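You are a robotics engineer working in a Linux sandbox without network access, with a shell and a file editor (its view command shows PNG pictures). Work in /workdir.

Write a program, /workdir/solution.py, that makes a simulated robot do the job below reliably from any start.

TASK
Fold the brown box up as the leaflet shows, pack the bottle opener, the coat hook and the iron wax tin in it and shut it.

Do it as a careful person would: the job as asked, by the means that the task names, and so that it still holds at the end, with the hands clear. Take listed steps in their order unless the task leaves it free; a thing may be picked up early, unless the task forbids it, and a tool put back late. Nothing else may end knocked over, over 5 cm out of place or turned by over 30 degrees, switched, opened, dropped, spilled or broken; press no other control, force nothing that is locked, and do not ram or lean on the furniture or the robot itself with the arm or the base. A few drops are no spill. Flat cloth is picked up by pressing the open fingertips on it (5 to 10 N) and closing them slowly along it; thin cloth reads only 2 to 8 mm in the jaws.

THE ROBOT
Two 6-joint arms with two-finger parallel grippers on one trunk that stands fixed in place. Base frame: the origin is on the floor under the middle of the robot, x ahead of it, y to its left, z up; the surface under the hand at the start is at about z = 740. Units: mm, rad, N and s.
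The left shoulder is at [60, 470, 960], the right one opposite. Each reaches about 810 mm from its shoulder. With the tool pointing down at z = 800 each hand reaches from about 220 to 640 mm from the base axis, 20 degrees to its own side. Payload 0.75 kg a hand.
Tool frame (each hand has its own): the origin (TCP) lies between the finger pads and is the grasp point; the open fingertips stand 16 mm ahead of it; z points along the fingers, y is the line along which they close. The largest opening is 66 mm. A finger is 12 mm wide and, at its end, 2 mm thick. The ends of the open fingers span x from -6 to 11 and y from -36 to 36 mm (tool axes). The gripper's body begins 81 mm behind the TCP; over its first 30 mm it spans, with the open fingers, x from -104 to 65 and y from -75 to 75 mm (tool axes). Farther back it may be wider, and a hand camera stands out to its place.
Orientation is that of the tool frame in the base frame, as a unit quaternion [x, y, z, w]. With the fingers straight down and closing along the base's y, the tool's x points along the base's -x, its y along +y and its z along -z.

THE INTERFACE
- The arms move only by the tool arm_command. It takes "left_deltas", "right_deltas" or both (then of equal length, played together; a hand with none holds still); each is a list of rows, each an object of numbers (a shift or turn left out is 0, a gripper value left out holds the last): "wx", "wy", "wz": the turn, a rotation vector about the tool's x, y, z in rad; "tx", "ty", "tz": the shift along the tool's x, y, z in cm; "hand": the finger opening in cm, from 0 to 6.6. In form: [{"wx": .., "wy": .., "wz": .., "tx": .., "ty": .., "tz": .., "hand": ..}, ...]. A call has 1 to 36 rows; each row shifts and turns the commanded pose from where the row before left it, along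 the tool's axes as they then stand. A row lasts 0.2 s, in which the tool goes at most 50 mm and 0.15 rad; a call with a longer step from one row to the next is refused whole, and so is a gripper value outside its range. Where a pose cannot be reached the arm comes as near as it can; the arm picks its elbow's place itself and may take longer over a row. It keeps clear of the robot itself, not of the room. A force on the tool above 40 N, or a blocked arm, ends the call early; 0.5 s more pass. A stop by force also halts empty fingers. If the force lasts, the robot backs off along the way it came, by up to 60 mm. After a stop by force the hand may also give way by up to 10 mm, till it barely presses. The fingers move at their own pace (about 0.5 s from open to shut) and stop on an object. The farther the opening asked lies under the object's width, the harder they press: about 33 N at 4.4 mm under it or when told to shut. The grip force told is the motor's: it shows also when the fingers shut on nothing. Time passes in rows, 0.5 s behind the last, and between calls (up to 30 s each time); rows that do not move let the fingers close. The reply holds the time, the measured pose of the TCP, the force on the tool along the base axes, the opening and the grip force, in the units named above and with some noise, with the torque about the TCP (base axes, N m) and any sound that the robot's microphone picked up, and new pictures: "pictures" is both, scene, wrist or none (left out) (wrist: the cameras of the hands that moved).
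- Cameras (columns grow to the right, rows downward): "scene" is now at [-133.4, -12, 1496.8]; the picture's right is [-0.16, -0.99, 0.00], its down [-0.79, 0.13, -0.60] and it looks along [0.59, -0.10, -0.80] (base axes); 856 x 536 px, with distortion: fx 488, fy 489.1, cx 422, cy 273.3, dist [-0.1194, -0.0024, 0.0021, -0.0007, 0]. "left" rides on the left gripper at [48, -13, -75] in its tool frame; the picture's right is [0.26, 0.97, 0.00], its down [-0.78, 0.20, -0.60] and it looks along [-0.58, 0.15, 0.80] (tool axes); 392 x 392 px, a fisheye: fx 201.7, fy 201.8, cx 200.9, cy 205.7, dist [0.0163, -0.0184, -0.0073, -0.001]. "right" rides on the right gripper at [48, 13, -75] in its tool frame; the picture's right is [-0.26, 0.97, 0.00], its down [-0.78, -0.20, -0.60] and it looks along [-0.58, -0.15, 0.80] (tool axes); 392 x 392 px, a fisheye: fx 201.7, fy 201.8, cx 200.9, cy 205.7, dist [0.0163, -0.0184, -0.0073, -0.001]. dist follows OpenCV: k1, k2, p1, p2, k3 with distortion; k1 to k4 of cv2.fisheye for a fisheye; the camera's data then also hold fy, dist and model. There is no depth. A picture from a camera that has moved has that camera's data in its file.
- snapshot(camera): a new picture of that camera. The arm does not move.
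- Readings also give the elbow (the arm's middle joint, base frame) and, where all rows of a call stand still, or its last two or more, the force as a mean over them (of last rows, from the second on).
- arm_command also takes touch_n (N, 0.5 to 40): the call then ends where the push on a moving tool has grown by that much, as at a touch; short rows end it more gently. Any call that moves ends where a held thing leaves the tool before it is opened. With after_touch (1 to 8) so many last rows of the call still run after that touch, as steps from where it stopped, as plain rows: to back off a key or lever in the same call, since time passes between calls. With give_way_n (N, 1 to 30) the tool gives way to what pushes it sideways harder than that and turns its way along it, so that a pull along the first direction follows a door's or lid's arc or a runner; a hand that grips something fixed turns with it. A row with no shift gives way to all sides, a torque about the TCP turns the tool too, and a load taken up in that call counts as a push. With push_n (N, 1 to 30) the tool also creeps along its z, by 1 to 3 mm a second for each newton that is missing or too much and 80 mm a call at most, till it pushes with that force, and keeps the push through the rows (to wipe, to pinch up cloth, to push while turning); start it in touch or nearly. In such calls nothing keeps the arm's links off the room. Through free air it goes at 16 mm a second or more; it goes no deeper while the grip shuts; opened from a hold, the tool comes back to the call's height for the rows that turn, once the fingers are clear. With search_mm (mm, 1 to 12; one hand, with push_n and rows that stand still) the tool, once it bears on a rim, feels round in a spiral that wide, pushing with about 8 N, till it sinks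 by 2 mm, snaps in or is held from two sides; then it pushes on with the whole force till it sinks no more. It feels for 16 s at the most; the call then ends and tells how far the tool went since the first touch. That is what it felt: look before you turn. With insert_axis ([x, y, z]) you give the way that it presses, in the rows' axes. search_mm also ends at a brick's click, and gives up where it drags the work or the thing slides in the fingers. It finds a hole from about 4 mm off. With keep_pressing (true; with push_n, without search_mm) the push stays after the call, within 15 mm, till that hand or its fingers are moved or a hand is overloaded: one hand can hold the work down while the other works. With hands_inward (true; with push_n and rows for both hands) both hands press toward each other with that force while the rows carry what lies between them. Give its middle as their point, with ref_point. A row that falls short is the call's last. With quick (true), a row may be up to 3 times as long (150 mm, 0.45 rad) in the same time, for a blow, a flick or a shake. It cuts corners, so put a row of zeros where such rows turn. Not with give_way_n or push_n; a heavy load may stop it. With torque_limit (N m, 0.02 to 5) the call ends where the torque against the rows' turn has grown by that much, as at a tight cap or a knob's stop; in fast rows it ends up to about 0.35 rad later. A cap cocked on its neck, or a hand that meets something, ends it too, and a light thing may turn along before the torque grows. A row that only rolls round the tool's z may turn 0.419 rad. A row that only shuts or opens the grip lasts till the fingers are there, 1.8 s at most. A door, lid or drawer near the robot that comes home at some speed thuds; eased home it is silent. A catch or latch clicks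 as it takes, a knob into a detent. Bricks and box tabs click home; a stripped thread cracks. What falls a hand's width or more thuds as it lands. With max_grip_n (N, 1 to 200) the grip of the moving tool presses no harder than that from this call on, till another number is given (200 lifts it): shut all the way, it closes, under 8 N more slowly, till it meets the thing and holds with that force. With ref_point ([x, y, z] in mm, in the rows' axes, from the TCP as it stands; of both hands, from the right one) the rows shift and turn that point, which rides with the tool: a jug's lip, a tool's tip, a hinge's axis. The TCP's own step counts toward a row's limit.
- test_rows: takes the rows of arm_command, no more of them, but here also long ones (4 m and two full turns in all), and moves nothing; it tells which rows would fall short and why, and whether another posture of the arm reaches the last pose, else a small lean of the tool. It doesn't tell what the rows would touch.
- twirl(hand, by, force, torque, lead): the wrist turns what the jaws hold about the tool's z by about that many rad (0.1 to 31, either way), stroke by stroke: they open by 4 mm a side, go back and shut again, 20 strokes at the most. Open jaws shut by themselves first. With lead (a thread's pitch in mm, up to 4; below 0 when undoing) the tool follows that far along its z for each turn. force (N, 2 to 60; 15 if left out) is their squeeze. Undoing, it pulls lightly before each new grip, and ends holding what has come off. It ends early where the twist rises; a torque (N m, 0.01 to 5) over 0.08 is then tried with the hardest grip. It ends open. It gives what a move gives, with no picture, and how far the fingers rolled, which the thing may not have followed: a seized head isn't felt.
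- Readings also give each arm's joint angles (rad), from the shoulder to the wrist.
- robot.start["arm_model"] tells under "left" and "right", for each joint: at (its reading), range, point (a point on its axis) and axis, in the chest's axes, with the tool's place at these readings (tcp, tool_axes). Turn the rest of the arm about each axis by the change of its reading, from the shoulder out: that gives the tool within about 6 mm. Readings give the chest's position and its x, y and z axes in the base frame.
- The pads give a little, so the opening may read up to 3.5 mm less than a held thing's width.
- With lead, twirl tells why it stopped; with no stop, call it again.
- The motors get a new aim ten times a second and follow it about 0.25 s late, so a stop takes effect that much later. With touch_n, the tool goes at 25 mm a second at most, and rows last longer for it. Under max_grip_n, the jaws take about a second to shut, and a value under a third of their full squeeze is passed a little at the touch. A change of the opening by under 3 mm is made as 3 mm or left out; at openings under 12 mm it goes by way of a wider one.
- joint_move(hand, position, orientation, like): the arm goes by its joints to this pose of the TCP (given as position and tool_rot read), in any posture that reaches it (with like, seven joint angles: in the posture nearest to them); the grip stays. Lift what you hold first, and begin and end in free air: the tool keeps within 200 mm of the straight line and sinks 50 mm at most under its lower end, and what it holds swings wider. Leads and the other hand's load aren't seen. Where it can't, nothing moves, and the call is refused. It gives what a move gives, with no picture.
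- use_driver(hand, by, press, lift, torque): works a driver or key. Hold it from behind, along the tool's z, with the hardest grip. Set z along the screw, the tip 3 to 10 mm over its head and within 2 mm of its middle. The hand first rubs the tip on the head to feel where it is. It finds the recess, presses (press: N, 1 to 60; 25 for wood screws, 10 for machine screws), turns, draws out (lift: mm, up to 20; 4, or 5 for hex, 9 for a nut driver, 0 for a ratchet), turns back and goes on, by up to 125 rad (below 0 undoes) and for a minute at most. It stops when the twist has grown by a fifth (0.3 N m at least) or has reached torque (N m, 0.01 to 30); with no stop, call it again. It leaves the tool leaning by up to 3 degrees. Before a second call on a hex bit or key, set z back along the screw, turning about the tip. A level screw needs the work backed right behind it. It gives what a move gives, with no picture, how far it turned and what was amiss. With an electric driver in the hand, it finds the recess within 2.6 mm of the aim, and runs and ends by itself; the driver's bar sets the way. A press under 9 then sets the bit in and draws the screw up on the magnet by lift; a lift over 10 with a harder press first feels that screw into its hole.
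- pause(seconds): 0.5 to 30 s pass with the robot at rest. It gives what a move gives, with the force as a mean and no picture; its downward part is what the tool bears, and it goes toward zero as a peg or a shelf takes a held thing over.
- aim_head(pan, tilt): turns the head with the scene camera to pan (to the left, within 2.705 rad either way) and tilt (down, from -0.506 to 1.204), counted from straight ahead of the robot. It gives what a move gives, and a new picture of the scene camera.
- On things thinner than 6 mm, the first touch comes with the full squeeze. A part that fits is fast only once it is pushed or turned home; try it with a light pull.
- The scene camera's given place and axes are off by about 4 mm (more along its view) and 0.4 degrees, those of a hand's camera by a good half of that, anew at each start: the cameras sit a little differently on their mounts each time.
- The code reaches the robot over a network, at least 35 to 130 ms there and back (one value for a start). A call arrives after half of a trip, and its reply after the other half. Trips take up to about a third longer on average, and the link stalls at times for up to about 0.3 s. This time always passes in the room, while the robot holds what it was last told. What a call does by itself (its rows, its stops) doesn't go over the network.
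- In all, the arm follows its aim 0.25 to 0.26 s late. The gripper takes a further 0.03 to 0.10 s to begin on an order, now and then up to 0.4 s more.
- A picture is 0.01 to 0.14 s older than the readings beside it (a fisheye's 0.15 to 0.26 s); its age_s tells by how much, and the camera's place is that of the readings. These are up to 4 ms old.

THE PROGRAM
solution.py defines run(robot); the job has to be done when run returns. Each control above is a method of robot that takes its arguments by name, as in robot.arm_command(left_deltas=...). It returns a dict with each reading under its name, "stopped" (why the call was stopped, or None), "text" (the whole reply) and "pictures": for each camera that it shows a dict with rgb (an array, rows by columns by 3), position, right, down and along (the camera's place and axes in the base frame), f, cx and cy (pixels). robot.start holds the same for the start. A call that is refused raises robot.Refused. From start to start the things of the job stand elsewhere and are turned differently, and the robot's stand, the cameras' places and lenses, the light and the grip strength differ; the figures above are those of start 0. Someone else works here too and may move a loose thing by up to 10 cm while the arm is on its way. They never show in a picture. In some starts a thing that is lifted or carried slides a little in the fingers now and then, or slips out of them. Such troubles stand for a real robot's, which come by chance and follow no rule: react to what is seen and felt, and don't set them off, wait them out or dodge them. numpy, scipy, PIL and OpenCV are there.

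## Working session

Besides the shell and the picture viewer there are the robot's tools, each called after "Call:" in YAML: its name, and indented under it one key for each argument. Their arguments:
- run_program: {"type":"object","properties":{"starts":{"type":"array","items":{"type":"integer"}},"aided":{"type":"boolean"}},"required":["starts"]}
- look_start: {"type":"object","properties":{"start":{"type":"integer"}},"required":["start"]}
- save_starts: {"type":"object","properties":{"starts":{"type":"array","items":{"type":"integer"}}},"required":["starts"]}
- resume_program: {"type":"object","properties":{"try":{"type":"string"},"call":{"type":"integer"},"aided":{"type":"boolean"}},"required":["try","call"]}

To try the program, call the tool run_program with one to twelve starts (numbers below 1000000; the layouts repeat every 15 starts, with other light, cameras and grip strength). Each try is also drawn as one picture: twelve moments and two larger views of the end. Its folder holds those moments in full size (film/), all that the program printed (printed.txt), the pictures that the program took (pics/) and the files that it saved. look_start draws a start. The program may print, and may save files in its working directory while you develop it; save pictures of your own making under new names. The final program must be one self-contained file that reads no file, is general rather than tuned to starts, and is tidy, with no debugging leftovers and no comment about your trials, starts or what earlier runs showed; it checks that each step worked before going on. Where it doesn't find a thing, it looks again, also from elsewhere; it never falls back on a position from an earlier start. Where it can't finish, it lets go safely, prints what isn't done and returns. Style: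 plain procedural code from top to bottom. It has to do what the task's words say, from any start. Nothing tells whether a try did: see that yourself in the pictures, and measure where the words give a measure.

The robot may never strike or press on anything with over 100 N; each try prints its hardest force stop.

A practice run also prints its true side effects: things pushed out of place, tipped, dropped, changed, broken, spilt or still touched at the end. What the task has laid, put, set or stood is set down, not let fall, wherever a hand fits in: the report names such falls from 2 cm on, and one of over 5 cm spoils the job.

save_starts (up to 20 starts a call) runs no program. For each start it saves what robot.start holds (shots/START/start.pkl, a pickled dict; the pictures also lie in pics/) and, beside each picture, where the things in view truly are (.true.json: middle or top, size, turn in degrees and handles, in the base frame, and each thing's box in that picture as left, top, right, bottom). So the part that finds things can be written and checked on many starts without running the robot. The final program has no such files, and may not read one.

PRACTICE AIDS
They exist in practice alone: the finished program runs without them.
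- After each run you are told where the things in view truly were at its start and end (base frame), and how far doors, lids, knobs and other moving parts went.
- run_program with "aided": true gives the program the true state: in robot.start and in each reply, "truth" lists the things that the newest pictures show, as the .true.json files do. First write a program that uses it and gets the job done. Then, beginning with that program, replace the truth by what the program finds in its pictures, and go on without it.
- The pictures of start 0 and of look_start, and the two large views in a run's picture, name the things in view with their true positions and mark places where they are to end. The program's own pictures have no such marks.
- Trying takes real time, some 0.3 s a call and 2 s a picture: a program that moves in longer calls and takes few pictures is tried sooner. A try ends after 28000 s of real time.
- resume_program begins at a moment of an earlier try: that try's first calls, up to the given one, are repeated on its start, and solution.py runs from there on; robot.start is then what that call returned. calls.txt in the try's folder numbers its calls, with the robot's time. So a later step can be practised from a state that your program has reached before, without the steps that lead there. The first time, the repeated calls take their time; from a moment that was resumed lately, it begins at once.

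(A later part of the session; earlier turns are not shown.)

Call:
run_program:
  starts: [1049,1017,1046,30,1000,1035,11,1032]
  aided: true

```text
start 1049: the program ran to its end; ended at 1333 s after 731 calls; force stops 0; side effects: none; picture: runs/083_start1049/film.png
truly, at the start (base frame, mm): brown box middle [431.0, 166.0, 741.0], turned 5.0 degrees; bottle opener middle [318.0, -108.0, 748.0], turned -123.0 degrees; brown box inside top [430.0, 168.0, 743.0], turned 5.0 degrees; coat hook middle [366.0, -299.0, 749.0], turned 46.0 degrees; iron wax tin middle [504.0, -215.0, 749.0], turned 140.0 degrees; brown box left side middle [315.0, 157.0, 741.0], turned to 0.0 degrees (shut 90.0, open 0.0); brown box left front ear middle [323.0, 55.0, 741.0], turned to -0.0 degrees (shut 90.0, open 0.0); brown box inner wall middle [443.0, 10.0, 741.0], turned to 0.0 degrees (shut 90.0, open 0.0); brown box front wall middle [439.0, 65.0, 741.0], turned to -0.0 degrees (shut 90.0, open 0.0); brown box wall top middle [441.0, 37.0, 741.0], turned to -0.0 degrees (shut 90.0, open 0.0); brown box left back ear middle [307.0, 257.0, 741.0], turned to 0.0 degrees (shut 90.0, open 0.0); brown box back wall middle [422.0, 267.0, 741.0], turned to -0.0 degrees (shut 90.0, open 0.0); brown box right side middle [546.0, 176.0, 741.0], turned to 0.0 degrees (shut 90.0, open 0.0); brown box right front ear middle [555.0, 74.0, 741.0], turned to -0.0 degrees (shut 90.0, open 0.0); brown box left lid wing middle [309.0, 357.0, 741.0], turned to 0.0 degrees (shut 90.0, open 0.0); brown box lid middle [415.0, 363.0, 741.0], turned to 0.0 degrees (shut 90.0, open 0.0)
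truly, at the end (base frame, mm): brown box middle [342.0, 36.0, 741.0], turned 0.0 degrees; bottle opener middle [296.0, 38.0, 751.0], turned 90.0 degrees; brown box inside top [342.0, 38.0, 743.0], turned 0.0 degrees; coat hook middle [368.0, 40.0, 752.0], turned -90.0 degrees; iron wax tin middle [341.0, 18.0, 752.0], turned -130.0 degrees; brown box back wall middle [342.0, 113.0, 766.0], turned to 89.5 degrees (shut 90.0, open 0.0); brown box left back ear middle [278.0, 110.0, 766.0], turned to 89.6 degrees (shut 90.0, open 0.0); brown box right back ear middle [407.0, 108.0, 766.0], turned to 91.9 degrees (shut 90.0, open 0.0); scrap tray middle [427.0, -680.0, 752.0], turned -90.0 degrees; brown box lid middle [342.0, 41.0, 787.0], turned to 93.1 degrees (shut 90.0, open 0.0); brown box wall top middle [342.0, -38.0, 791.0], turned to 81.3 degrees (shut 90.0, open 0.0); brown box front wall middle [342.0, -41.0, 766.0], turned to 89.5 degrees (shut 90.0, open 0.0); brown box left lid wing middle [255.0, 39.0, 768.0], turned to 90.8 degrees (shut 90.0, open 0.0); brown box inner wall middle [342.0, -34.0, 767.0], turned to 97.8 degrees (shut 90.0, open 0.0); brown box left side middle [250.0, 36.0, 766.0], turned to 89.5 degrees (shut 90.0, open 0.0); brown box right lid wing middle [429.0, 39.0, 768.0], turned to 91.3 degrees (shut 90.0, open 0.0)
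truly, parts that move: brown box left side turns from 90 (shut) to 0 (open) degrees: 0 at the start, 0 to 146.2 on the way, 89.5 at the end; brown box left front ear turns from 90 (shut) to 0 (open) degrees: -0 at the start, -23.2 to 147.5 on the way, 89.6 at the end; brown box inner wall turns from 90 (shut) to 0 (open) degrees: 0 at the start, -1.3 to 105 on the way, 97.8 at the end; brown box front wall turns from 90 (shut) to 0 (open) degrees: -0 at the start, -2.4 to 90.6 on the way, 89.5 at the end; brown box wall top turns from 90 (shut) to 0 (open) degrees: -0 at the start, -0.1 to 98.1 on the way, 81.3 at the end; brown box left back ear turns from 90 (shut) to 0 (open) degrees: 0 at the start, -23.6 to 157.9 on the way, 89.6 at the end; brown box back wall turns from 90 (shut) to 0 (open) degrees: -0 at the start, -1 to 90.6 on the way, 89.5 at the end; brown box right side turns from 90 (shut) to 0 (open) degrees: 0 at the start, 0 to 145.6 on the way, 89.6 at the end
The box is folded, packed and shut.

start 1017: the program ran to its end; ended at 1355 s after 768 calls; force stops 0; side effects: none; picture: runs/083_start1017/film.png
truly, at the start (base frame, mm): brown box middle [431.0, 54.0, 741.0], turned 4.0 degrees; bottle opener middle [628.0, -167.0, 748.0], turned 15.0 degrees; brown box inside top [431.0, 56.0, 743.0], turned 4.0 degrees; coat hook middle [582.0, -328.0, 749.0], turned -23.0 degrees; iron wax tin middle [488.0, -208.0, 749.0], turned 119.0 degrees; brown box left side middle [315.0, 45.0, 741.0], turned to 0.0 degrees (shut 90.0, open 0.0); brown box left back ear middle [307.0, 146.0, 741.0], turned to 0.0 degrees (shut 90.0, open 0.0); brown box left front ear middle [323.0, -57.0, 741.0], turned to -0.0 degrees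 (shut 90.0, open 0.0); brown box back wall middle [423.0, 155.0, 741.0], turned to -0.0 degrees (shut 90.0, open 0.0); brown box front wall middle [439.0, -47.0, 741.0], turned to -0.0 degrees (shut 90.0, open 0.0); brown box wall top middle [441.0, -75.0, 741.0], turned to -0.0 degrees (shut 90.0, open 0.0); brown box inner wall middle [443.0, -102.0, 741.0], turned to -0.0 degrees (shut 90.0, open 0.0); brown box left lid wing middle [310.0, 246.0, 741.0], turned to 0.0 degrees (shut 90.0, open 0.0); brown box right side middle [547.0, 63.0, 741.0], turned to 0.0 degrees (shut 90.0, open 0.0); brown box lid middle [416.0, 251.0, 741.0], turned to 0.0 degrees (shut 90.0, open 0.0); brown box right back ear middle [539.0, 164.0, 741.0], turned to 0.0 degrees (shut 90.0, open 0.0)
truly, at the end (base frame, mm): brown box middle [370.0, -131.0, 741.0], turned 22.0 degrees; bottle opener middle [320.0, -158.0, 751.0], turned 112.0 degrees; brown box inside top [370.0, -129.0, 743.0], turned 22.0 degrees; coat hook middle [396.0, -111.0, 752.0], turned -65.0 degrees; iron wax tin middle [380.0, -142.0, 752.0], turned -127.0 degrees; brown box wall top middle [398.0, -199.0, 791.0], turned to 83.3 degrees (shut 90.0, open 0.0); brown box front wall middle [400.0, -202.0, 766.0], turned to 89.4 degrees (shut 90.0, open 0.0); brown box inner wall middle [397.0, -195.0, 767.0], turned to 95.8 degrees (shut 90.0, open 0.0); brown box left side middle [285.0, -166.0, 766.0], turned to 88.9 degrees (shut 90.0, open 0.0); brown box left back ear middle [283.0, -89.0, 766.0], turned to 93.6 degrees (shut 90.0, open 0.0); brown box left lid wing middle [240.0, -44.0, 835.0], turned to 88.2 degrees (shut 90.0, open 0.0); brown box right side middle [455.0, -96.0, 766.0], turned to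 88.9 degrees (shut 90.0, open 0.0); brown box lid flap middle [313.0, 8.0, 898.0], turned to 95.4 degrees (shut 90.0, open 0.0); brown box right lid wing middle [402.0, 22.0, 835.0], turned to 88.6 degrees (shut 90.0, open 0.0); brown box lid middle [314.0, 4.0, 826.0], turned to 51.0 degrees (shut 90.0, open 0.0); brown box right back ear middle [402.0, -40.0, 767.0], turned to 92.9 degrees (shut 90.0, open 0.0)
truly, parts that move: brown box left side turns from 90 (shut) to 0 (open) degrees: 0 at the start, 0 to 146.7 on the way, 88.9 at the end; brown box left back ear turns from 90 (shut) to 0 (open) degrees: 0 at the start, -27.9 to 158.1 on the way, 93.6 at the end; brown box left front ear turns from 90 (shut) to 0 (open) degrees: -0 at the start, -27.9 to 147.8 on the way, 89.6 at the end; brown box back wall turns from 90 (shut) to 0 (open) degrees: -0 at the start, -0.8 to 90.7 on the way, 19.8 at the end; brown box front wall turns from 90 (shut) to 0 (open) degrees: -0 at the start, -1.5 to 90.6 on the way, 89.4 at the end; brown box wall top turns from 90 (shut) to 0 (open) degrees: -0 at the start, -0.2 to 98.3 on the way, 83.3 at the end; brown box inner wall turns from 90 (shut) to 0 (open) degrees: -0 at the start, -1.1 to 109.7 on the way, 95.8 at the end; brown box left lid wing turns from 90 (shut) to 0 (open) degrees: 0 at the start, 0 to 154.8 on the way, 88.2 at the end
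Trouble in packing the things: the box is not to be seen
Trouble in shutting the lid: the lid does not stay shut
Trouble in shutting the lid: the left hand cannot reach [ 288. -166.  842.]
Trouble in shutting the lid: the left hand cannot reach [ 287. -166.  842.]
Trouble in shutting the lid: the left hand cannot reach [ 288. -166.  842.]
Trouble in shutting the lid: the left hand cannot reach [ 287. -166.  842.]
Trouble in shutting the lid: the left hand cannot reach [ 287. -166.  842.]
Not done: shutting the lid

start 1046: the program ran to its end; ended at 1691 s after 978 calls; force stops 0; side effects: none; picture: runs/083_start1046/film.png
truly, at the start (base frame, mm): brown box middle [424.0, 92.0, 741.0], turned -15.0 degrees; bottle opener middle [414.0, -218.0, 748.0], turned 165.0 degrees; brown box inside top [424.0, 93.0, 743.0], turned -15.0 degrees; coat hook middle [531.0, -126.0, 749.0], turned 5.0 degrees; iron wax tin middle [593.0, -215.0, 749.0], turned 67.0 degrees; brown box left side middle [312.0, 123.0, 741.0], turned to 0.0 degrees (shut 90.0, open 0.0); brown box left front ear middle [284.0, 24.0, 741.0], turned to -0.0 degrees (shut 90.0, open 0.0); brown box front wall middle [397.0, -6.0, 741.0], turned to -0.0 degrees (shut 90.0, open 0.0); brown box left back ear middle [339.0, 220.0, 741.0], turned to 0.0 degrees (shut 90.0, open 0.0); brown box wall top middle [389.0, -33.0, 741.0], turned to -0.0 degrees (shut 90.0, open 0.0); brown box back wall middle [451.0, 189.0, 741.0], turned to -0.0 degrees (shut 90.0, open 0.0); brown box inner wall middle [382.0, -59.0, 741.0], turned to 0.0 degrees (shut 90.0, open 0.0); brown box right side middle [536.0, 61.0, 741.0], turned to 0.0 degrees (shut 90.0, open 0.0); brown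 box right front ear middle [508.0, -38.0, 741.0], turned to -0.0 degrees (shut 90.0, open 0.0); brown box left lid wing middle [375.0, 313.0, 741.0], turned to 0.0 degrees (shut 90.0, open 0.0); brown box right back ear middle [562.0, 158.0, 741.0], turned to 0.0 degrees (shut 90.0, open 0.0)
truly, at the end (base frame, mm): brown box middle [341.0, 41.0, 741.0], turned 0.0 degrees; bottle opener middle [294.0, 44.0, 751.0], turned 90.0 degrees; brown box inside top [341.0, 43.0, 743.0], turned 0.0 degrees; scrap tray middle [427.0, -630.0, 752.0], turned -90.0 degrees; brown box back wall middle [340.0, 119.0, 766.0], turned to 87.5 degrees (shut 90.0, open 0.0); brown box left back ear middle [276.0, 114.0, 766.0], turned to 89.4 degrees (shut 90.0, open 0.0); brown box right back ear middle [405.0, 115.0, 766.0], turned to 89.5 degrees (shut 90.0, open 0.0); brown box lid middle [341.0, 48.0, 789.0], turned to 94.0 degrees (shut 90.0, open 0.0); brown box wall top middle [341.0, -32.0, 791.0], turned to 81.7 degrees (shut 90.0, open 0.0); brown box left lid wing middle [254.0, 45.0, 770.0], turned to 89.5 degrees (shut 90.0, open 0.0); brown box front wall middle [341.0, -36.0, 766.0], turned to 89.5 degrees (shut 90.0, open 0.0); brown box right lid wing middle [427.0, 46.0, 770.0], turned to 91.2 degrees (shut 90.0, open 0.0); brown box left side middle [249.0, 41.0, 766.0], turned to 89.5 degrees (shut 90.0, open 0.0); brown box inner wall middle [341.0, -28.0, 767.0], turned to 97.3 degrees (shut 90.0, open 0.0); brown box right side middle [432.0, 42.0, 766.0], turned to 89.6 degrees (shut 90.0, open 0.0); brown box lid flap middle [341.0, -24.0, 766.0], turned to 85.7 degrees (shut 90.0, open 0.0)
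truly, parts that move: brown box left side turns from 90 (shut) to 0 (open) degrees: 0 at the start, 0 to 146.1 on the way, 89.5 at the end; brown box left front ear turns from 90 (shut) to 0 (open) degrees: -0 at the start, -22.9 to 148.2 on the way, 89.6 at the end; brown box front wall turns from 90 (shut) to 0 (open) degrees: -0 at the start, -1.5 to 90.5 on the way, 89.5 at the end; brown box left back ear turns from 90 (shut) to 0 (open) degrees: 0 at the start, -23.3 to 157.7 on the way, 89.4 at the end; brown box wall top turns from 90 (shut) to 0 (open) degrees: -0 at the start, -0.2 to 98.3 on the way, 81.7 at the end; brown box back wall turns from 90 (shut) to 0 (open) degrees: -0 at the start, -0.7 to 90.6 on the way, 87.5 at the end; brown box inner wall turns from 90 (shut) to 0 (open) degrees: 0 at the start, -1.5 to 108.2 on the way, 97.3 at the end; brown box right side turns from 90 (shut) to 0 (open) degrees: 0 at the start, 0 to 146.7 on the way, 89.6 at the end
Trouble in folding the wings: the box is out of the left hand's reach
Trouble in folding the wings: the box is out of the left hand's reach
Trouble in folding the wings: the box is out of the left hand's reach
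Trouble in folding the wings: the box is out of the left hand's reach
The box is folded, packed and shut.

start 30: the program ran to its end; ended at 1254 s after 692 calls; force stops 0; side effects: none; picture: runs/083_start30/film.png
truly, at the start (base frame, mm): brown box middle [433.0, 9.0, 741.0], turned -1.0 degrees; bottle opener middle [263.0, -197.0, 748.0], turned 95.0 degrees; brown box inside top [433.0, 11.0, 743.0], turned -1.0 degrees; coat hook middle [492.0, -203.0, 749.0], turned 150.0 degrees; iron wax tin middle [345.0, -226.0, 749.0], turned 75.0 degrees; brown box left side middle [317.0, 11.0, 741.0], turned to 0.0 degrees (shut 90.0, open 0.0); brown box left back ear middle [318.0, 111.0, 741.0], turned to 0.0 degrees (shut 90.0, open 0.0); brown box back wall middle [434.0, 111.0, 741.0], turned to -0.0 degrees (shut 90.0, open 0.0); brown box left front ear middle [316.0, -92.0, 741.0], turned to -0.0 degrees (shut 90.0, open 0.0); brown box front wall middle [432.0, -92.0, 741.0], turned to -0.0 degrees (shut 90.0, open 0.0); brown box wall top middle [431.0, -120.0, 741.0], turned to -0.0 degrees (shut 90.0, open 0.0); brown box inner wall middle [431.0, -147.0, 741.0], turned to -0.0 degrees (shut 90.0, open 0.0); brown box left lid wing middle [329.0, 211.0, 741.0], turned to 0.0 degrees (shut 90.0, open 0.0); brown box lid middle [435.0, 207.0, 741.0], turned to 0.0 degrees (shut 90.0, open 0.0); brown box right side middle [549.0, 8.0, 741.0], turned to 0.0 degrees (shut 90.0, open 0.0); brown box right back ear middle [550.0, 109.0, 741.0], turned to 0.0 degrees (shut 90.0, open 0.0)
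truly, at the end (base frame, mm): brown box middle [340.0, 38.0, 741.0], turned 0.0 degrees; bottle opener middle [294.0, 41.0, 751.0], turned 89.0 degrees; brown box inside top [340.0, 40.0, 743.0], turned 0.0 degrees; coat hook middle [367.0, 45.0, 752.0], turned -89.0 degrees; iron wax tin middle [339.0, 19.0, 752.0], turned 166.0 degrees; brown box back wall middle [341.0, 116.0, 766.0], turned to 87.6 degrees (shut 90.0, open 0.0); brown box left back ear middle [277.0, 112.0, 766.0], turned to 89.7 degrees (shut 90.0, open 0.0); brown box right back ear middle [405.0, 111.0, 766.0], turned to 89.7 degrees (shut 90.0, open 0.0); brown box lid middle [340.0, 45.0, 788.0], turned to 94.6 degrees (shut 90.0, open 0.0); scrap tray middle [377.0, -730.0, 752.0], turned -90.0 degrees; brown box wall top middle [340.0, -36.0, 791.0], turned to 81.1 degrees (shut 90.0, open 0.0); brown box left lid wing middle [254.0, 43.0, 769.0], turned to 90.6 degrees (shut 90.0, open 0.0); brown box front wall middle [340.0, -39.0, 766.0], turned to 89.5 degrees (shut 90.0, open 0.0); brown box right lid wing middle [427.0, 42.0, 769.0], turned to 90.7 degrees (shut 90.0, open 0.0); brown box left side middle [249.0, 38.0, 766.0], turned to 89.7 degrees (shut 90.0, open 0.0); brown box inner wall middle [340.0, -32.0, 767.0], turned to 98.0 degrees (shut 90.0, open 0.0)
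truly, parts that move: brown box left side turns from 90 (shut) to 0 (open) degrees: 0 at the start, 0 to 148.8 on the way, 89.7 at the end; brown box left back ear turns from 90 (shut) to 0 (open) degrees: 0 at the start, -31.2 to 157.7 on the way, 89.7 at the end; brown box back wall turns from 90 (shut) to 0 (open) degrees: -0 at the start, -0.8 to 90.6 on the way, 87.6 at the end; brown box left front ear turns from 90 (shut) to 0 (open) degrees: -0 at the start, -30.6 to 147.5 on the way, 89.6 at the end; brown box front wall turns from 90 (shut) to 0 (open) degrees: -0 at the start, -0.8 to 90.6 on the way, 89.5 at the end; brown box wall top turns from 90 (shut) to 0 (open) degrees: -0 at the start, -0.2 to 98.1 on the way, 81.1 at the end; brown box inner wall turns from 90 (shut) to 0 (open) degrees: -0 at the start, -1.1 to 108.7 on the way, 98 at the end; brown box left lid wing turns from 90 (shut) to 0 (open) degrees: 0 at the start, 0 to 154.1 on the way, 90.6 at the end
The box is folded, packed and shut.

start 1000: the program ran to its end; ended at 1292 s after 707 calls; force stops 0; side effects: none; picture: runs/083_start1000/film.png
truly, at the start (base frame, mm): brown box middle [406.0, 96.0, 741.0], turned 34.0 degrees; bottle opener middle [322.0, -144.0, 748.0], turned 157.0 degrees; brown box inside top [405.0, 97.0, 743.0], turned 34.0 degrees; coat hook middle [400.0, -255.0, 749.0], turned -89.0 degrees; iron wax tin middle [521.0, -321.0, 749.0], turned 31.0 degrees; brown box back wall middle [350.0, 180.0, 741.0], turned to -0.0 degrees (shut 90.0, open 0.0); brown box left side middle [310.0, 31.0, 741.0], turned to 0.0 degrees (shut 90.0, open 0.0); brown box left back ear middle [254.0, 115.0, 741.0], turned to 0.0 degrees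 (shut 90.0, open 0.0); brown box front wall middle [462.0, 11.0, 741.0], turned to -0.0 degrees (shut 90.0, open 0.0); brown box lid middle [297.0, 260.0, 741.0], turned to -0.0 degrees (shut 90.0, open 0.0); brown box left lid wing middle [207.0, 204.0, 741.0], turned to 0.0 degrees (shut 90.0, open 0.0); brown box left front ear middle [367.0, -54.0, 741.0], turned to -0.0 degrees (shut 90.0, open 0.0); brown box right side middle [503.0, 160.0, 741.0], turned to 0.0 degrees (shut 90.0, open 0.0); brown box right back ear middle [447.0, 244.0, 741.0], turned to 0.0 degrees (shut 90.0, open 0.0); brown box wall top middle [478.0, -12.0, 741.0], turned to -0.0 degrees (shut 90.0, open 0.0); brown box inner wall middle [493.0, -35.0, 741.0], turned to -0.0 degrees (shut 90.0, open 0.0)
truly, at the end (base frame, mm): brown box middle [344.0, 39.0, 741.0], turned 0.0 degrees; bottle opener middle [297.0, 42.0, 751.0], turned 91.0 degrees; brown box inside top [344.0, 41.0, 743.0], turned 0.0 degrees; coat hook middle [368.0, 46.0, 752.0], turned -89.0 degrees; brown box back wall middle [344.0, 117.0, 766.0], turned to 87.6 degrees (shut 90.0, open 0.0); brown box left back ear middle [280.0, 112.0, 766.0], turned to 90.9 degrees (shut 90.0, open 0.0); brown box right back ear middle [408.0, 112.0, 766.0], turned to 90.9 degrees (shut 90.0, open 0.0); scrap tray middle [427.0, -680.0, 752.0], turned -90.0 degrees; brown box lid middle [344.0, 46.0, 789.0], turned to 93.4 degrees (shut 90.0, open 0.0); brown box wall top middle [344.0, -34.0, 791.0], turned to 81.5 degrees (shut 90.0, open 0.0); brown box left lid wing middle [257.0, 43.0, 770.0], turned to 90.5 degrees (shut 90.0, open 0.0); brown box front wall middle [344.0, -38.0, 766.0], turned to 89.5 degrees (shut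 90.0, open 0.0); brown box right lid wing middle [431.0, 43.0, 770.0], turned to 91.3 degrees (shut 90.0, open 0.0); brown box left side middle [253.0, 39.0, 766.0], turned to 89.8 degrees (shut 90.0, open 0.0); brown box inner wall middle [344.0, -31.0, 767.0], turned to 97.5 degrees (shut 90.0, open 0.0); brown box lid flap middle [344.0, -26.0, 768.0], turned to 86.4 degrees (shut 90.0, open 0.0)
truly, parts that move: brown box back wall turns from 90 (shut) to 0 (open) degrees: -0 at the start, -0.3 to 90.7 on the way, 87.6 at the end; brown box left side turns from 90 (shut) to 0 (open) degrees: 0 at the start, 0 to 147.5 on the way, 89.8 at the end; brown box left back ear turns from 90 (shut) to 0 (open) degrees: 0 at the start, -27.4 to 158.1 on the way, 90.9 at the end; brown box front wall turns from 90 (shut) to 0 (open) degrees: -0 at the start, -1.9 to 90.6 on the way, 89.5 at the end; brown box lid turns from 90 (shut) to 0 (open) degrees: -0 at the start, -0.8 to 93.4 on the way, 93.4 at the end; brown box left lid wing turns from 90 (shut) to 0 (open) degrees: 0 at the start, 0 to 156.1 on the way, 90.5 at the end; brown box left front ear turns from 90 (shut) to 0 (open) degrees: -0 at the start, -27 to 147.6 on the way, 89.6 at the end; brown box right side turns from 90 (shut) to 0 (open) degrees: 0 at the start, 0 to 143.8 on the way, 89.8 at the end
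The box is folded, packed and shut.

start 1035: the program ran to its end; ended at 1237 s after 708 calls; force stops 0; side effects: none; picture: runs/083_start1035/film.png
truly, at the start (base frame, mm): brown box middle [433.0, 10.0, 741.0], turned -1.0 degrees; bottle opener middle [263.0, -197.0, 748.0], turned 95.0 degrees; brown box inside top [433.0, 11.0, 743.0], turned -1.0 degrees; coat hook middle [492.0, -203.0, 749.0], turned 150.0 degrees; iron wax tin middle [345.0, -226.0, 749.0], turned 75.0 degrees; brown box left side middle [317.0, 11.0, 741.0], turned to 0.0 degrees (shut 90.0, open 0.0); brown box left front ear middle [316.0, -92.0, 741.0], turned to -0.0 degrees (shut 90.0, open 0.0); brown box left back ear middle [318.0, 111.0, 741.0], turned to 0.0 degrees (shut 90.0, open 0.0); brown box front wall middle [432.0, -92.0, 741.0], turned to -0.0 degrees (shut 90.0, open 0.0); brown box back wall middle [434.0, 111.0, 741.0], turned to -0.0 degrees (shut 90.0, open 0.0); brown box wall top middle [431.0, -120.0, 741.0], turned to -0.0 degrees (shut 90.0, open 0.0); brown box inner wall middle [431.0, -147.0, 741.0], turned to -0.0 degrees (shut 90.0, open 0.0); brown box right side middle [549.0, 8.0, 741.0], turned to 0.0 degrees (shut 90.0, open 0.0); brown box left lid wing middle [329.0, 211.0, 741.0], turned to 0.0 degrees (shut 90.0, open 0.0); brown box right front ear middle [548.0, -94.0, 741.0], turned to -0.0 degrees (shut 90.0, open 0.0); brown box lid middle [435.0, 207.0, 741.0], turned to 0.0 degrees (shut 90.0, open 0.0)
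truly, at the end (base frame, mm): brown box middle [341.0, 37.0, 741.0], turned 0.0 degrees; bottle opener middle [293.0, 41.0, 751.0], turned 91.0 degrees; brown box inside top [341.0, 39.0, 743.0], turned 0.0 degrees; coat hook middle [366.0, 41.0, 752.0], turned -89.0 degrees; iron wax tin middle [339.0, 19.0, 752.0], turned 166.0 degrees; brown box back wall middle [341.0, 115.0, 766.0], turned to 87.6 degrees (shut 90.0, open 0.0); brown box left back ear middle [277.0, 111.0, 766.0], turned to 90.2 degrees (shut 90.0, open 0.0); brown box right back ear middle [405.0, 110.0, 766.0], turned to 90.2 degrees (shut 90.0, open 0.0); brown box lid middle [341.0, 44.0, 788.0], turned to 94.2 degrees (shut 90.0, open 0.0); scrap tray middle [377.0, -730.0, 752.0], turned -90.0 degrees; brown box wall top middle [340.0, -36.0, 791.0], turned to 82.5 degrees (shut 90.0, open 0.0); brown box front wall middle [340.0, -39.0, 766.0], turned to 89.5 degrees (shut 90.0, open 0.0); brown box left lid wing middle [254.0, 42.0, 769.0], turned to 89.5 degrees (shut 90.0, open 0.0); brown box inner wall middle [340.0, -32.0, 767.0], turned to 96.6 degrees (shut 90.0, open 0.0); brown box right lid wing middle [427.0, 41.0, 769.0], turned to 92.8 degrees (shut 90.0, open 0.0); brown box left side middle [249.0, 38.0, 766.0], turned to 89.6 degrees (shut 90.0, open 0.0)
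truly, parts that move: brown box left side turns from 90 (shut) to 0 (open) degrees: 0 at the start, 0 to 144.9 on the way, 89.6 at the end; brown box left front ear turns from 90 (shut) to 0 (open) degrees: -0 at the start, -19.7 to 148 on the way, 89.6 at the end; brown box left back ear turns from 90 (shut) to 0 (open) degrees: 0 at the start, -20 to 158.5 on the way, 90.2 at the end; brown box front wall turns from 90 (shut) to 0 (open) degrees: -0 at the start, -2 to 90.6 on the way, 89.5 at the end; brown box back wall turns from 90 (shut) to 0 (open) degrees: -0 at the start, -1.2 to 90.6 on the way, 87.6 at the end; brown box wall top turns from 90 (shut) to 0 (open) degrees: -0 at the start, -0.2 to 98.3 on the way, 82.5 at the end; brown box inner wall turns from 90 (shut) to 0 (open) degrees: -0 at the start, -1.5 to 106.4 on the way, 96.6 at the end; brown box right side turns from 90 (shut) to 0 (open) degrees: 0 at the start, 0 to 146.8 on the way, 89.8 at the end
The box is folded, packed and shut.

start 11: the program ran to its end; ended at 1482 s after 854 calls; force stops 0; side effects: none; picture: runs/083_start11/film.png
truly, at the start (base frame, mm): brown box middle [424.0, 92.0, 741.0], turned -15.0 degrees; bottle opener middle [414.0, -218.0, 748.0], turned 165.0 degrees; brown box inside top [424.0, 93.0, 743.0], turned -15.0 degrees; coat hook middle [531.0, -126.0, 749.0], turned 5.0 degrees; iron wax tin middle [593.0, -215.0, 749.0], turned 67.0 degrees; brown box left side middle [312.0, 123.0, 741.0], turned to 0.0 degrees (shut 90.0, open 0.0); brown box inner wall middle [382.0, -59.0, 741.0], turned to 0.0 degrees (shut 90.0, open 0.0); brown box left front ear middle [284.0, 24.0, 741.0], turned to -0.0 degrees (shut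 90.0, open 0.0); brown box front wall middle [397.0, -6.0, 741.0], turned to -0.0 degrees (shut 90.0, open 0.0); brown box wall top middle [389.0, -33.0, 741.0], turned to -0.0 degrees (shut 90.0, open 0.0); brown box left back ear middle [339.0, 220.0, 741.0], turned to 0.0 degrees (shut 90.0, open 0.0); brown box back wall middle [451.0, 189.0, 741.0], turned to -0.0 degrees (shut 90.0, open 0.0); brown box right front ear middle [508.0, -38.0, 741.0], turned to -0.0 degrees (shut 90.0, open 0.0); brown box right side middle [536.0, 61.0, 741.0], turned to 0.0 degrees (shut 90.0, open 0.0); brown box left lid wing middle [375.0, 313.0, 741.0], turned to 0.0 degrees (shut 90.0, open 0.0); brown box right back ear middle [562.0, 158.0, 741.0], turned to 0.0 degrees (shut 90.0, open 0.0)
truly, at the end (base frame, mm): brown box middle [338.0, 38.0, 741.0], turned 0.0 degrees; brown box inside top [338.0, 40.0, 743.0], turned 0.0 degrees; scrap tray middle [427.0, -630.0, 752.0], turned -90.0 degrees; brown box back wall middle [339.0, 116.0, 766.0], turned to 87.6 degrees (shut 90.0, open 0.0); brown box left back ear middle [274.0, 112.0, 766.0], turned to 90.0 degrees (shut 90.0, open 0.0); brown box right back ear middle [403.0, 111.0, 766.0], turned to 90.0 degrees (shut 90.0, open 0.0); brown box lid middle [338.0, 45.0, 788.0], turned to 94.4 degrees (shut 90.0, open 0.0); brown box wall top middle [338.0, -36.0, 791.0], turned to 81.3 degrees (shut 90.0, open 0.0); brown box left lid wing middle [251.0, 43.0, 769.0], turned to 90.1 degrees (shut 90.0, open 0.0); brown box front wall middle [338.0, -39.0, 766.0], turned to 89.5 degrees (shut 90.0, open 0.0); brown box left side middle [246.0, 39.0, 766.0], turned to 89.7 degrees (shut 90.0, open 0.0); brown box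 right lid wing middle [425.0, 42.0, 769.0], turned to 91.1 degrees (shut 90.0, open 0.0); brown box inner wall middle [338.0, -32.0, 767.0], turned to 97.8 degrees (shut 90.0, open 0.0); brown box lid flap middle [338.0, -27.0, 765.0], turned to 85.3 degrees (shut 90.0, open 0.0); brown box right side middle [430.0, 37.0, 766.0], turned to 89.7 degrees (shut 90.0, open 0.0)
truly, parts that move: brown box left side turns from 90 (shut) to 0 (open) degrees: 0 at the start, 0 to 143.6 on the way, 89.7 at the end; brown box inner wall turns from 90 (shut) to 0 (open) degrees: 0 at the start, -1.5 to 108.8 on the way, 97.8 at the end; brown box left front ear turns from 90 (shut) to 0 (open) degrees: -0 at the start, -20.8 to 147.3 on the way, 89.6 at the end; brown box front wall turns from 90 (shut) to 0 (open) degrees: -0 at the start, -2.5 to 90.7 on the way, 89.5 at the end; brown box wall top turns from 90 (shut) to 0 (open) degrees: -0 at the start, -0.2 to 98.3 on the way, 81.3 at the end; brown box left back ear turns from 90 (shut) to 0 (open) degrees: 0 at the start, -20.7 to 158.6 on the way, 90 at the end; brown box back wall turns from 90 (shut) to 0 (open) degrees: -0 at the start, -0.6 to 90.6 on the way, 87.6 at the end; brown box right front ear turns from 90 (shut) to 0 (open) degrees: -0 at the start, -27.9 to 148.3 on the way, 89.6 at the end
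Trouble in folding the wings: the box is out of the left hand's reach
The box is folded, packed and shut.

start 1032: the program ran to its end; ended at 1273 s after 719 calls; force stops 0; side effects: none; picture: runs/083_start1032/film.png
truly, at the start (base frame, mm): brown box middle [431.0, 54.0, 741.0], turned 4.0 degrees; bottle opener middle [628.0, -167.0, 748.0], turned 15.0 degrees; brown box inside top [431.0, 56.0, 743.0], turned 4.0 degrees; coat hook middle [582.0, -328.0, 749.0], turned -23.0 degrees; iron wax tin middle [488.0, -208.0, 749.0], turned 119.0 degrees; brown box left side middle [315.0, 45.0, 741.0], turned to 0.0 degrees (shut 90.0, open 0.0); brown box left back ear middle [307.0, 146.0, 741.0], turned to 0.0 degrees (shut 90.0, open 0.0); brown box back wall middle [423.0, 155.0, 741.0], turned to -0.0 degrees (shut 90.0, open 0.0); brown box left front ear middle [323.0, -57.0, 741.0], turned to -0.0 degrees (shut 90.0, open 0.0); brown box front wall middle [439.0, -47.0, 741.0], turned to -0.0 degrees (shut 90.0, open 0.0); brown box inner wall middle [443.0, -102.0, 741.0], turned to -0.0 degrees (shut 90.0, open 0.0); brown box wall top middle [441.0, -75.0, 741.0], turned to -0.0 degrees (shut 90.0, open 0.0); brown box left lid wing middle [310.0, 246.0, 741.0], turned to 0.0 degrees (shut 90.0, open 0.0); brown box right side middle [547.0, 63.0, 741.0], turned to 0.0 degrees (shut 90.0, open 0.0); brown box lid middle [416.0, 251.0, 741.0], turned to 0.0 degrees (shut 90.0, open 0.0); brown box right back ear middle [539.0, 164.0, 741.0], turned to 0.0 degrees (shut 90.0, open 0.0)
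truly, at the end (base frame, mm): brown box middle [338.0, 43.0, 741.0], turned 1.0 degrees; brown box inside top [338.0, 45.0, 743.0], turned 1.0 degrees; coat hook middle [362.0, 50.0, 752.0], turned -88.0 degrees; iron wax tin middle [336.0, 27.0, 752.0], turned -146.0 degrees; brown box back wall middle [337.0, 121.0, 766.0], turned to 87.8 degrees (shut 90.0, open 0.0); brown box left back ear middle [273.0, 115.0, 766.0], turned to 91.3 degrees (shut 90.0, open 0.0); brown box right back ear middle [401.0, 117.0, 766.0], turned to 91.5 degrees (shut 90.0, open 0.0); brown box lid middle [338.0, 50.0, 788.0], turned to 94.4 degrees (shut 90.0, open 0.0); brown box left lid wing middle [251.0, 47.0, 769.0], turned to 88.6 degrees (shut 90.0, open 0.0); brown box right lid wing middle [425.0, 49.0, 769.0], turned to 92.1 degrees (shut 90.0, open 0.0); brown box wall top middle [339.0, -30.0, 791.0], turned to 80.4 degrees (shut 90.0, open 0.0); brown box left side middle [247.0, 42.0, 766.0], turned to 89.8 degrees (shut 90.0, open 0.0); brown box right side middle [430.0, 45.0, 766.0], turned to 89.8 degrees (shut 90.0, open 0.0); brown box front wall middle [339.0, -33.0, 766.0], turned to 89.5 degrees (shut 90.0, open 0.0); scrap tray middle [477.0, -730.0, 752.0], turned -90.0 degrees; brown box inner wall middle [339.0, -26.0, 768.0], turned to 98.7 degrees (shut 90.0, open 0.0)
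truly, parts that move: brown box left side turns from 90 (shut) to 0 (open) degrees: 0 at the start, 0 to 145.4 on the way, 89.8 at the end; brown box left back ear turns from 90 (shut) to 0 (open) degrees: 0 at the start, -21.6 to 158.2 on the way, 91.3 at the end; brown box back wall turns from 90 (shut) to 0 (open) degrees: -0 at the start, -0.9 to 90.7 on the way, 87.8 at the end; brown box left front ear turns from 90 (shut) to 0 (open) degrees: -0 at the start, -21.2 to 147.8 on the way, 89.6 at the end; brown box front wall turns from 90 (shut) to 0 (open) degrees: -0 at the start, -2.8 to 90.6 on the way, 89.5 at the end; brown box inner wall turns from 90 (shut) to 0 (open) degrees: -0 at the start, -1.4 to 107.7 on the way, 98.7 at the end; brown box wall top turns from 90 (shut) to 0 (open) degrees: -0 at the start, -0.2 to 98.4 on the way, 80.4 at the end; brown box left lid wing turns from 90 (shut) to 0 (open) degrees: 0 at the start, 0 to 153.9 on the way, 88.6 at the end
The box is folded, packed and shut.
```

```bash
cd /workdir; awk '/MARK 10/{f=1} f' runs/083_start1017/log.txt | grep -vE "found|close|gripped| set " | cut -c1-170 | head -70
```

```text
MARK 10 call=577 t=1058 box=365,90,0/-1/0 back=40.1 front=89.5 inner=97.3 nbe=93.2 nfe=89.6 nw=89.8 near=88.8 flap=57.8 fbe=92.4 ffe=89.6 fw=91.3 far=88.9 top=81.8
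#579 seen 356 0.011 0.94 [364.7  88.2   0. ] 
#581 seen 351 0.011 0.94 [364.8  88.1   0.1] 
#594 seen 198 0.002 0.63 [345.9  42.9   0.6] box=345,44,0/0/0 back=39.4
#611 inside 0.55 [293.9  10.4 267.5] [299.9  46.4  90.6] box=324,80,0/4/0 back=35.4 front=89.5
#613 seen 4 0.176 0.61 [344.5  46.5   2. ] 
#613 seen 61 0.008 0.80 [325.6  83.1   7.5] 
Trouble in packing the things: the box is not to be seen
#613 where ['pack_things:1347', 'locate:652'] 
#619 seen 111 0.020 0.89 [322.2  77.6   4.8] 
#621 seen 145 0.027 0.89 [323.1  77.6   4. ] 
#621 seen 140 0.025 0.89 [322.9  77.6   4.2] 
#634 seen 156 0.002 0.62 [345.3  42.7   0.4] box=344,44,0/0/0
#650 inside 0.76 [377.3  53.7 270.5] [376.2  46.9 -89.6] 
#652 seen 153 0.041 0.75 [346.1  42.6   0.4] 
#652 seen 83 0.015 0.77 [345.   46.9   3.9] 
#655 seen 178 0.042 0.85 [345.8  42.5   0.4] 
#655 seen 182 0.038 0.85 [345.9  42.7   0.4] 
#673 inside 0.89 [349.4  20.7  40. ] [349.   24.7  90.4] 
#676 seen 174 0.042 0.85 [345.8  42.6   0.3] 
#676 seen 175 0.038 0.85 [345.8  43.    0.6] 
#676 left over bott 0.21 coat 0.19 iron 0.14 
MARK 11 call=676 t=1225 
#678 seen 276 0.012 0.87 [345.8  42.4   0.6] back:31.1 lid:5.1 
 683l [0 209 66] e[-1 1 1] F3 g65.9/0 back=40.7
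 684l [0 149 66] e[0 1 -0] F3 g65.9/0 back=58.4 lid=1.2
 685l [-0 109 66] e[2 1 -0] F3 g65.9/0 back=77.7 lid=2.9
 686l [0 89 66] e[2 1 -1] F3 g65.9/0 back=88.5 lid=3.9
 687l [0 67 66] e[2 -1 2] F6 g65.9/0 back=90.6 lid=24.2
 688l [-0 63 64] e[2 1 1] F-1 g65.9/0 lid=33.9
 689l [-0 59 62] e[3 1 0] F-2 g65.9/0 lid=44.0
 690l [-0 56 59] e[2 1 -1] F-2 g65.9/0 lid=54.8
 691l [0 53 55] e[2 1 1] F-1 g65.9/0 lid=63.5
 695l [0 53 55] e[2 -2 3] F-2 g65.9/0 flap=69.6
 696l [0 53 55] e[2 -2 3] F-3 g65.9/0 flap=88.7
 697l [0 52 55] e[2 -1 2] F-1 g65.9/0 back=88.4 lid=66.1 flap=99.9
 698l [-0 51 54] e[2 -1 3] F3 g65.9/0 back=90.0 flap=111.2
 699l [0 51 52] e[2 -2 4] F6 g65.7/0 box=345,43,0/0/0 lid=67.6 flap=114.9
 700l [0 50 51] e[4 -3 5] F8 g65.8/0 box=345,41,0/0/0 back=90.7 lid=68.5 flap=119.9 fbe=93.2
 701l [-0 49 50] e[4 -5 7] F9 g65.8/0 box=346,38,0/0/0 lid=69.4 flap=124.2
 702l [0 48 48] e[5 -6 9] F9 g65.8/0 box=347,36,0/0/0 nbe=94.1 flap=126.4 fbe=94.0
 703l [-0 48 47] e[5 -8 11] F12 g65.7/0 box=347,33,0/0/0 lid=70.6 flap=129.0 fbe=94.7
 704l [-0 48 47] e[6 -8 11] F12 g65.9/0 nbe=94.8 flap=129.8
 705r [-0 -52 95] e[-2 0 -0] F2 g50.0/0 back=87.2 nbe=93.6 lid=78.3 flap=139.8 fbe=93.0
 706r [-0 -52 56] e[-1 7 14] F19 g50.0/0 back=89.2 nbe=91.0 lid=83.4 flap=158.6 fbe=91.0
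 707l [-0 58 55] e[0 0 -1] F-3 g65.9/0 back=86.8 nbe=89.3 lid=86.2 fbe=89.3
 711r [-2 -44 73] e[-0 1 2] F-1 g50.0/0 inner=95.8 lid=83.8 flap=152.3 fw=90.5 top=83.3
 712r [-2 -102 142] e[1 0 1] F-2 g50.0/0 lid=50.3 flap=95.7
 713r [-21 -442 244] e[-0 -0 0] F1 g65.9/0 back=49.3
#716 seen 245 0.052 0.76 [348.9  32.6   0.3] lid:0.8 
#716 seen 316 0.034 0.82 [348.4  60.8   1. ] lid:12.0 
Trouble in shutting the lid: the lid does not stay shut
#716 where ['shut_lid:1120'] 
#722 seen 111 0.012 0.78 [348.6  61.2   0.2] back:120.3 lid:65.6 
 723l [-92 0 102] e[-0 2 1] F1 g43.0/0 box=343,9,0/10/0 back=64.3 nbe=90.9 lid=59.6 fbe=90.9
 724l [-92 0 27] e[2 -7 21] F26 g42.6/0 box=345,-32,1/15/0 nbe=91.7
 725l [-92 0 27] e[3 -12 18] F13 g0.0/25 box=346,-32,0/15/0 nbe=96.0 flap=96.5 fbe=95.1
 726l [-91 0 28] e[9 -7 18] F19 g0.0/26 box=349,-46,0/16/0 back=65.2 nbe=98.9 nw=88.8 fbe=98.2 fw=89.2
 727l [-91 0 28] e[7 -11 18] F17 g23.9/0 box=348,-61,0/8/0 nbe=100.6 flap=97.7 fbe=99.7
 728l [-91 0 103] e[-1 -1 -0] F-4 g24.1/0 back=52.4 nbe=93.6 lid=52.5 flap=95.4 fbe=93.0
#731 seen 8 0.195 0.25 [346.   34.3  -0.5] 
#731 seen 122 0.005 0.48 [347.8 -46.3   7.9] 
 732l [-92 0 102] e[-1 2 1] F-0 g44.1/0 box=348,-93,0/21/0 back=66.5 nbe=96.5 lid=58.6 fbe=96.3
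 733l [-92 0 27] e[-2 -8 22] F20 g43.5/0 box=358,-135,0/26/0
 734l [-92 0 27] e[-1 -10 20] F6 g0.0/9 box=359,-135,0/26/0 back=65.6
 735l [-92 0 28] e[-6 -6 3] F1 g0.0/9 box=370,-131,0/22/0 back=0.0 nbe=93.6 lid=95.4 flap=98.8 fbe=93.0
 737l [-92 0 102] e[0 1 -2] F-3 g23.9/0 back=18.9 lid=53.1 flap=95.4
#740 seen 1 0.287 0.19 [343.5  40.   -0.8] 
#740 seen 318 0.014 0.64 [ 372.5 -130.4   23. ] 
Trouble in shutting the lid: the left hand cannot reach [ 288. -166.  842.]
```

```bash
cd /workdir; awk '/MARK 7/{f=1} /MARK 8/{f=0} f' runs/083_start1046/log.txt | grep -E "seen|CURL|Trouble|where" | cut -c1-150 | tail -32
```

```text
#563 seen 550 0.013 0.94 [355.7  63.5  -2.5] far wing:0.7 
#572 seen 350 0.011 0.74 [366.5  55.    0.7] box=363,57,0/1/0
CURL far wing inset 22 stage 0 fold 1 lean 0
#590 seen 526 0.011 0.93 [358.8  58.9  -1.3] far wing:1.1 box=357,61,1/-1/0
CURL far wing inset 22 stage 0 fold 1 lean 0
#608 seen 539 0.010 0.94 [352.2  63.2  -2.9] far wing:0.9 box=350,65,1/-3/0
Trouble in folding the wings: the box is out of the left hand's reach
#608 where ['fold_wings:1025', 'fold_over:864', 'curl:810', 'least_lean:309'] 
#615 seen 559 0.012 0.94 [352.4  62.9  -2.7] far wing:0.6 
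#624 seen 375 0.010 0.74 [365.6  56.1   0.3] box=363,59,1/0/0
CURL far wing inset 22 stage 0 fold 1 lean 0
#643 seen 531 0.012 0.94 [357.5  59.9  -1.9] far wing:1.5 box=355,62,1/-2/0
CURL far wing inset 22 stage 0 fold 2 lean 0
#661 seen 532 0.011 0.94 [352.4  63.9  -3.6] far wing:0.9 box=350,66,1/-3/0
Trouble in folding the wings: the box is out of the left hand's reach
#661 where ['fold_wings:1025', 'fold_over:864', 'curl:810', 'least_lean:309'] 
#668 seen 571 0.013 0.94 [352.6  63.6  -3.4] far wing:0.8 
#677 seen 362 0.011 0.74 [366.4  54.7   0.2] box=363,57,1/0/0
CURL far wing inset 22 stage 0 fold 1 lean 0
#695 seen 517 0.012 0.93 [360.3  57.9  -1.2] far wing:1.6 box=358,60,1/-1/0
CURL far wing inset 22 stage 0 fold 2 lean 0
#713 seen 537 0.011 0.94 [354.   62.1  -3.2] far wing:1.3 box=352,64,1/-3/0
Trouble in folding the wings: the box is out of the left hand's reach
#713 where ['fold_wings:1025', 'fold_over:864', 'curl:810', 'least_lean:309'] 
#720 seen 585 0.013 0.95 [354.4  61.8  -3. ] far wing:0.6 
#729 seen 367 0.009 0.74 [367.5  53.6   0.3] box=364,56,0/0/0 near=89.5
CURL far wing inset 22 stage 0 fold 1 lean 0
#747 seen 499 0.011 0.93 [361.6  56.4  -0.6] far wing:2.9 box=359,59,1/0/0
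CURL far wing inset 22 stage 0 fold 3 lean 0
#765 seen 501 0.011 0.94 [365.6  55.4   2.2] far wing:33.7 box=363,57,1/2/0 fw=36.9
CURL far wing inset 22 stage 1 fold 34 lean 0
#784 seen 485 0.011 0.93 [363.7  55.1   2.6] far wing:92.0 box=361,57,1/3/0 fw=91.5
```

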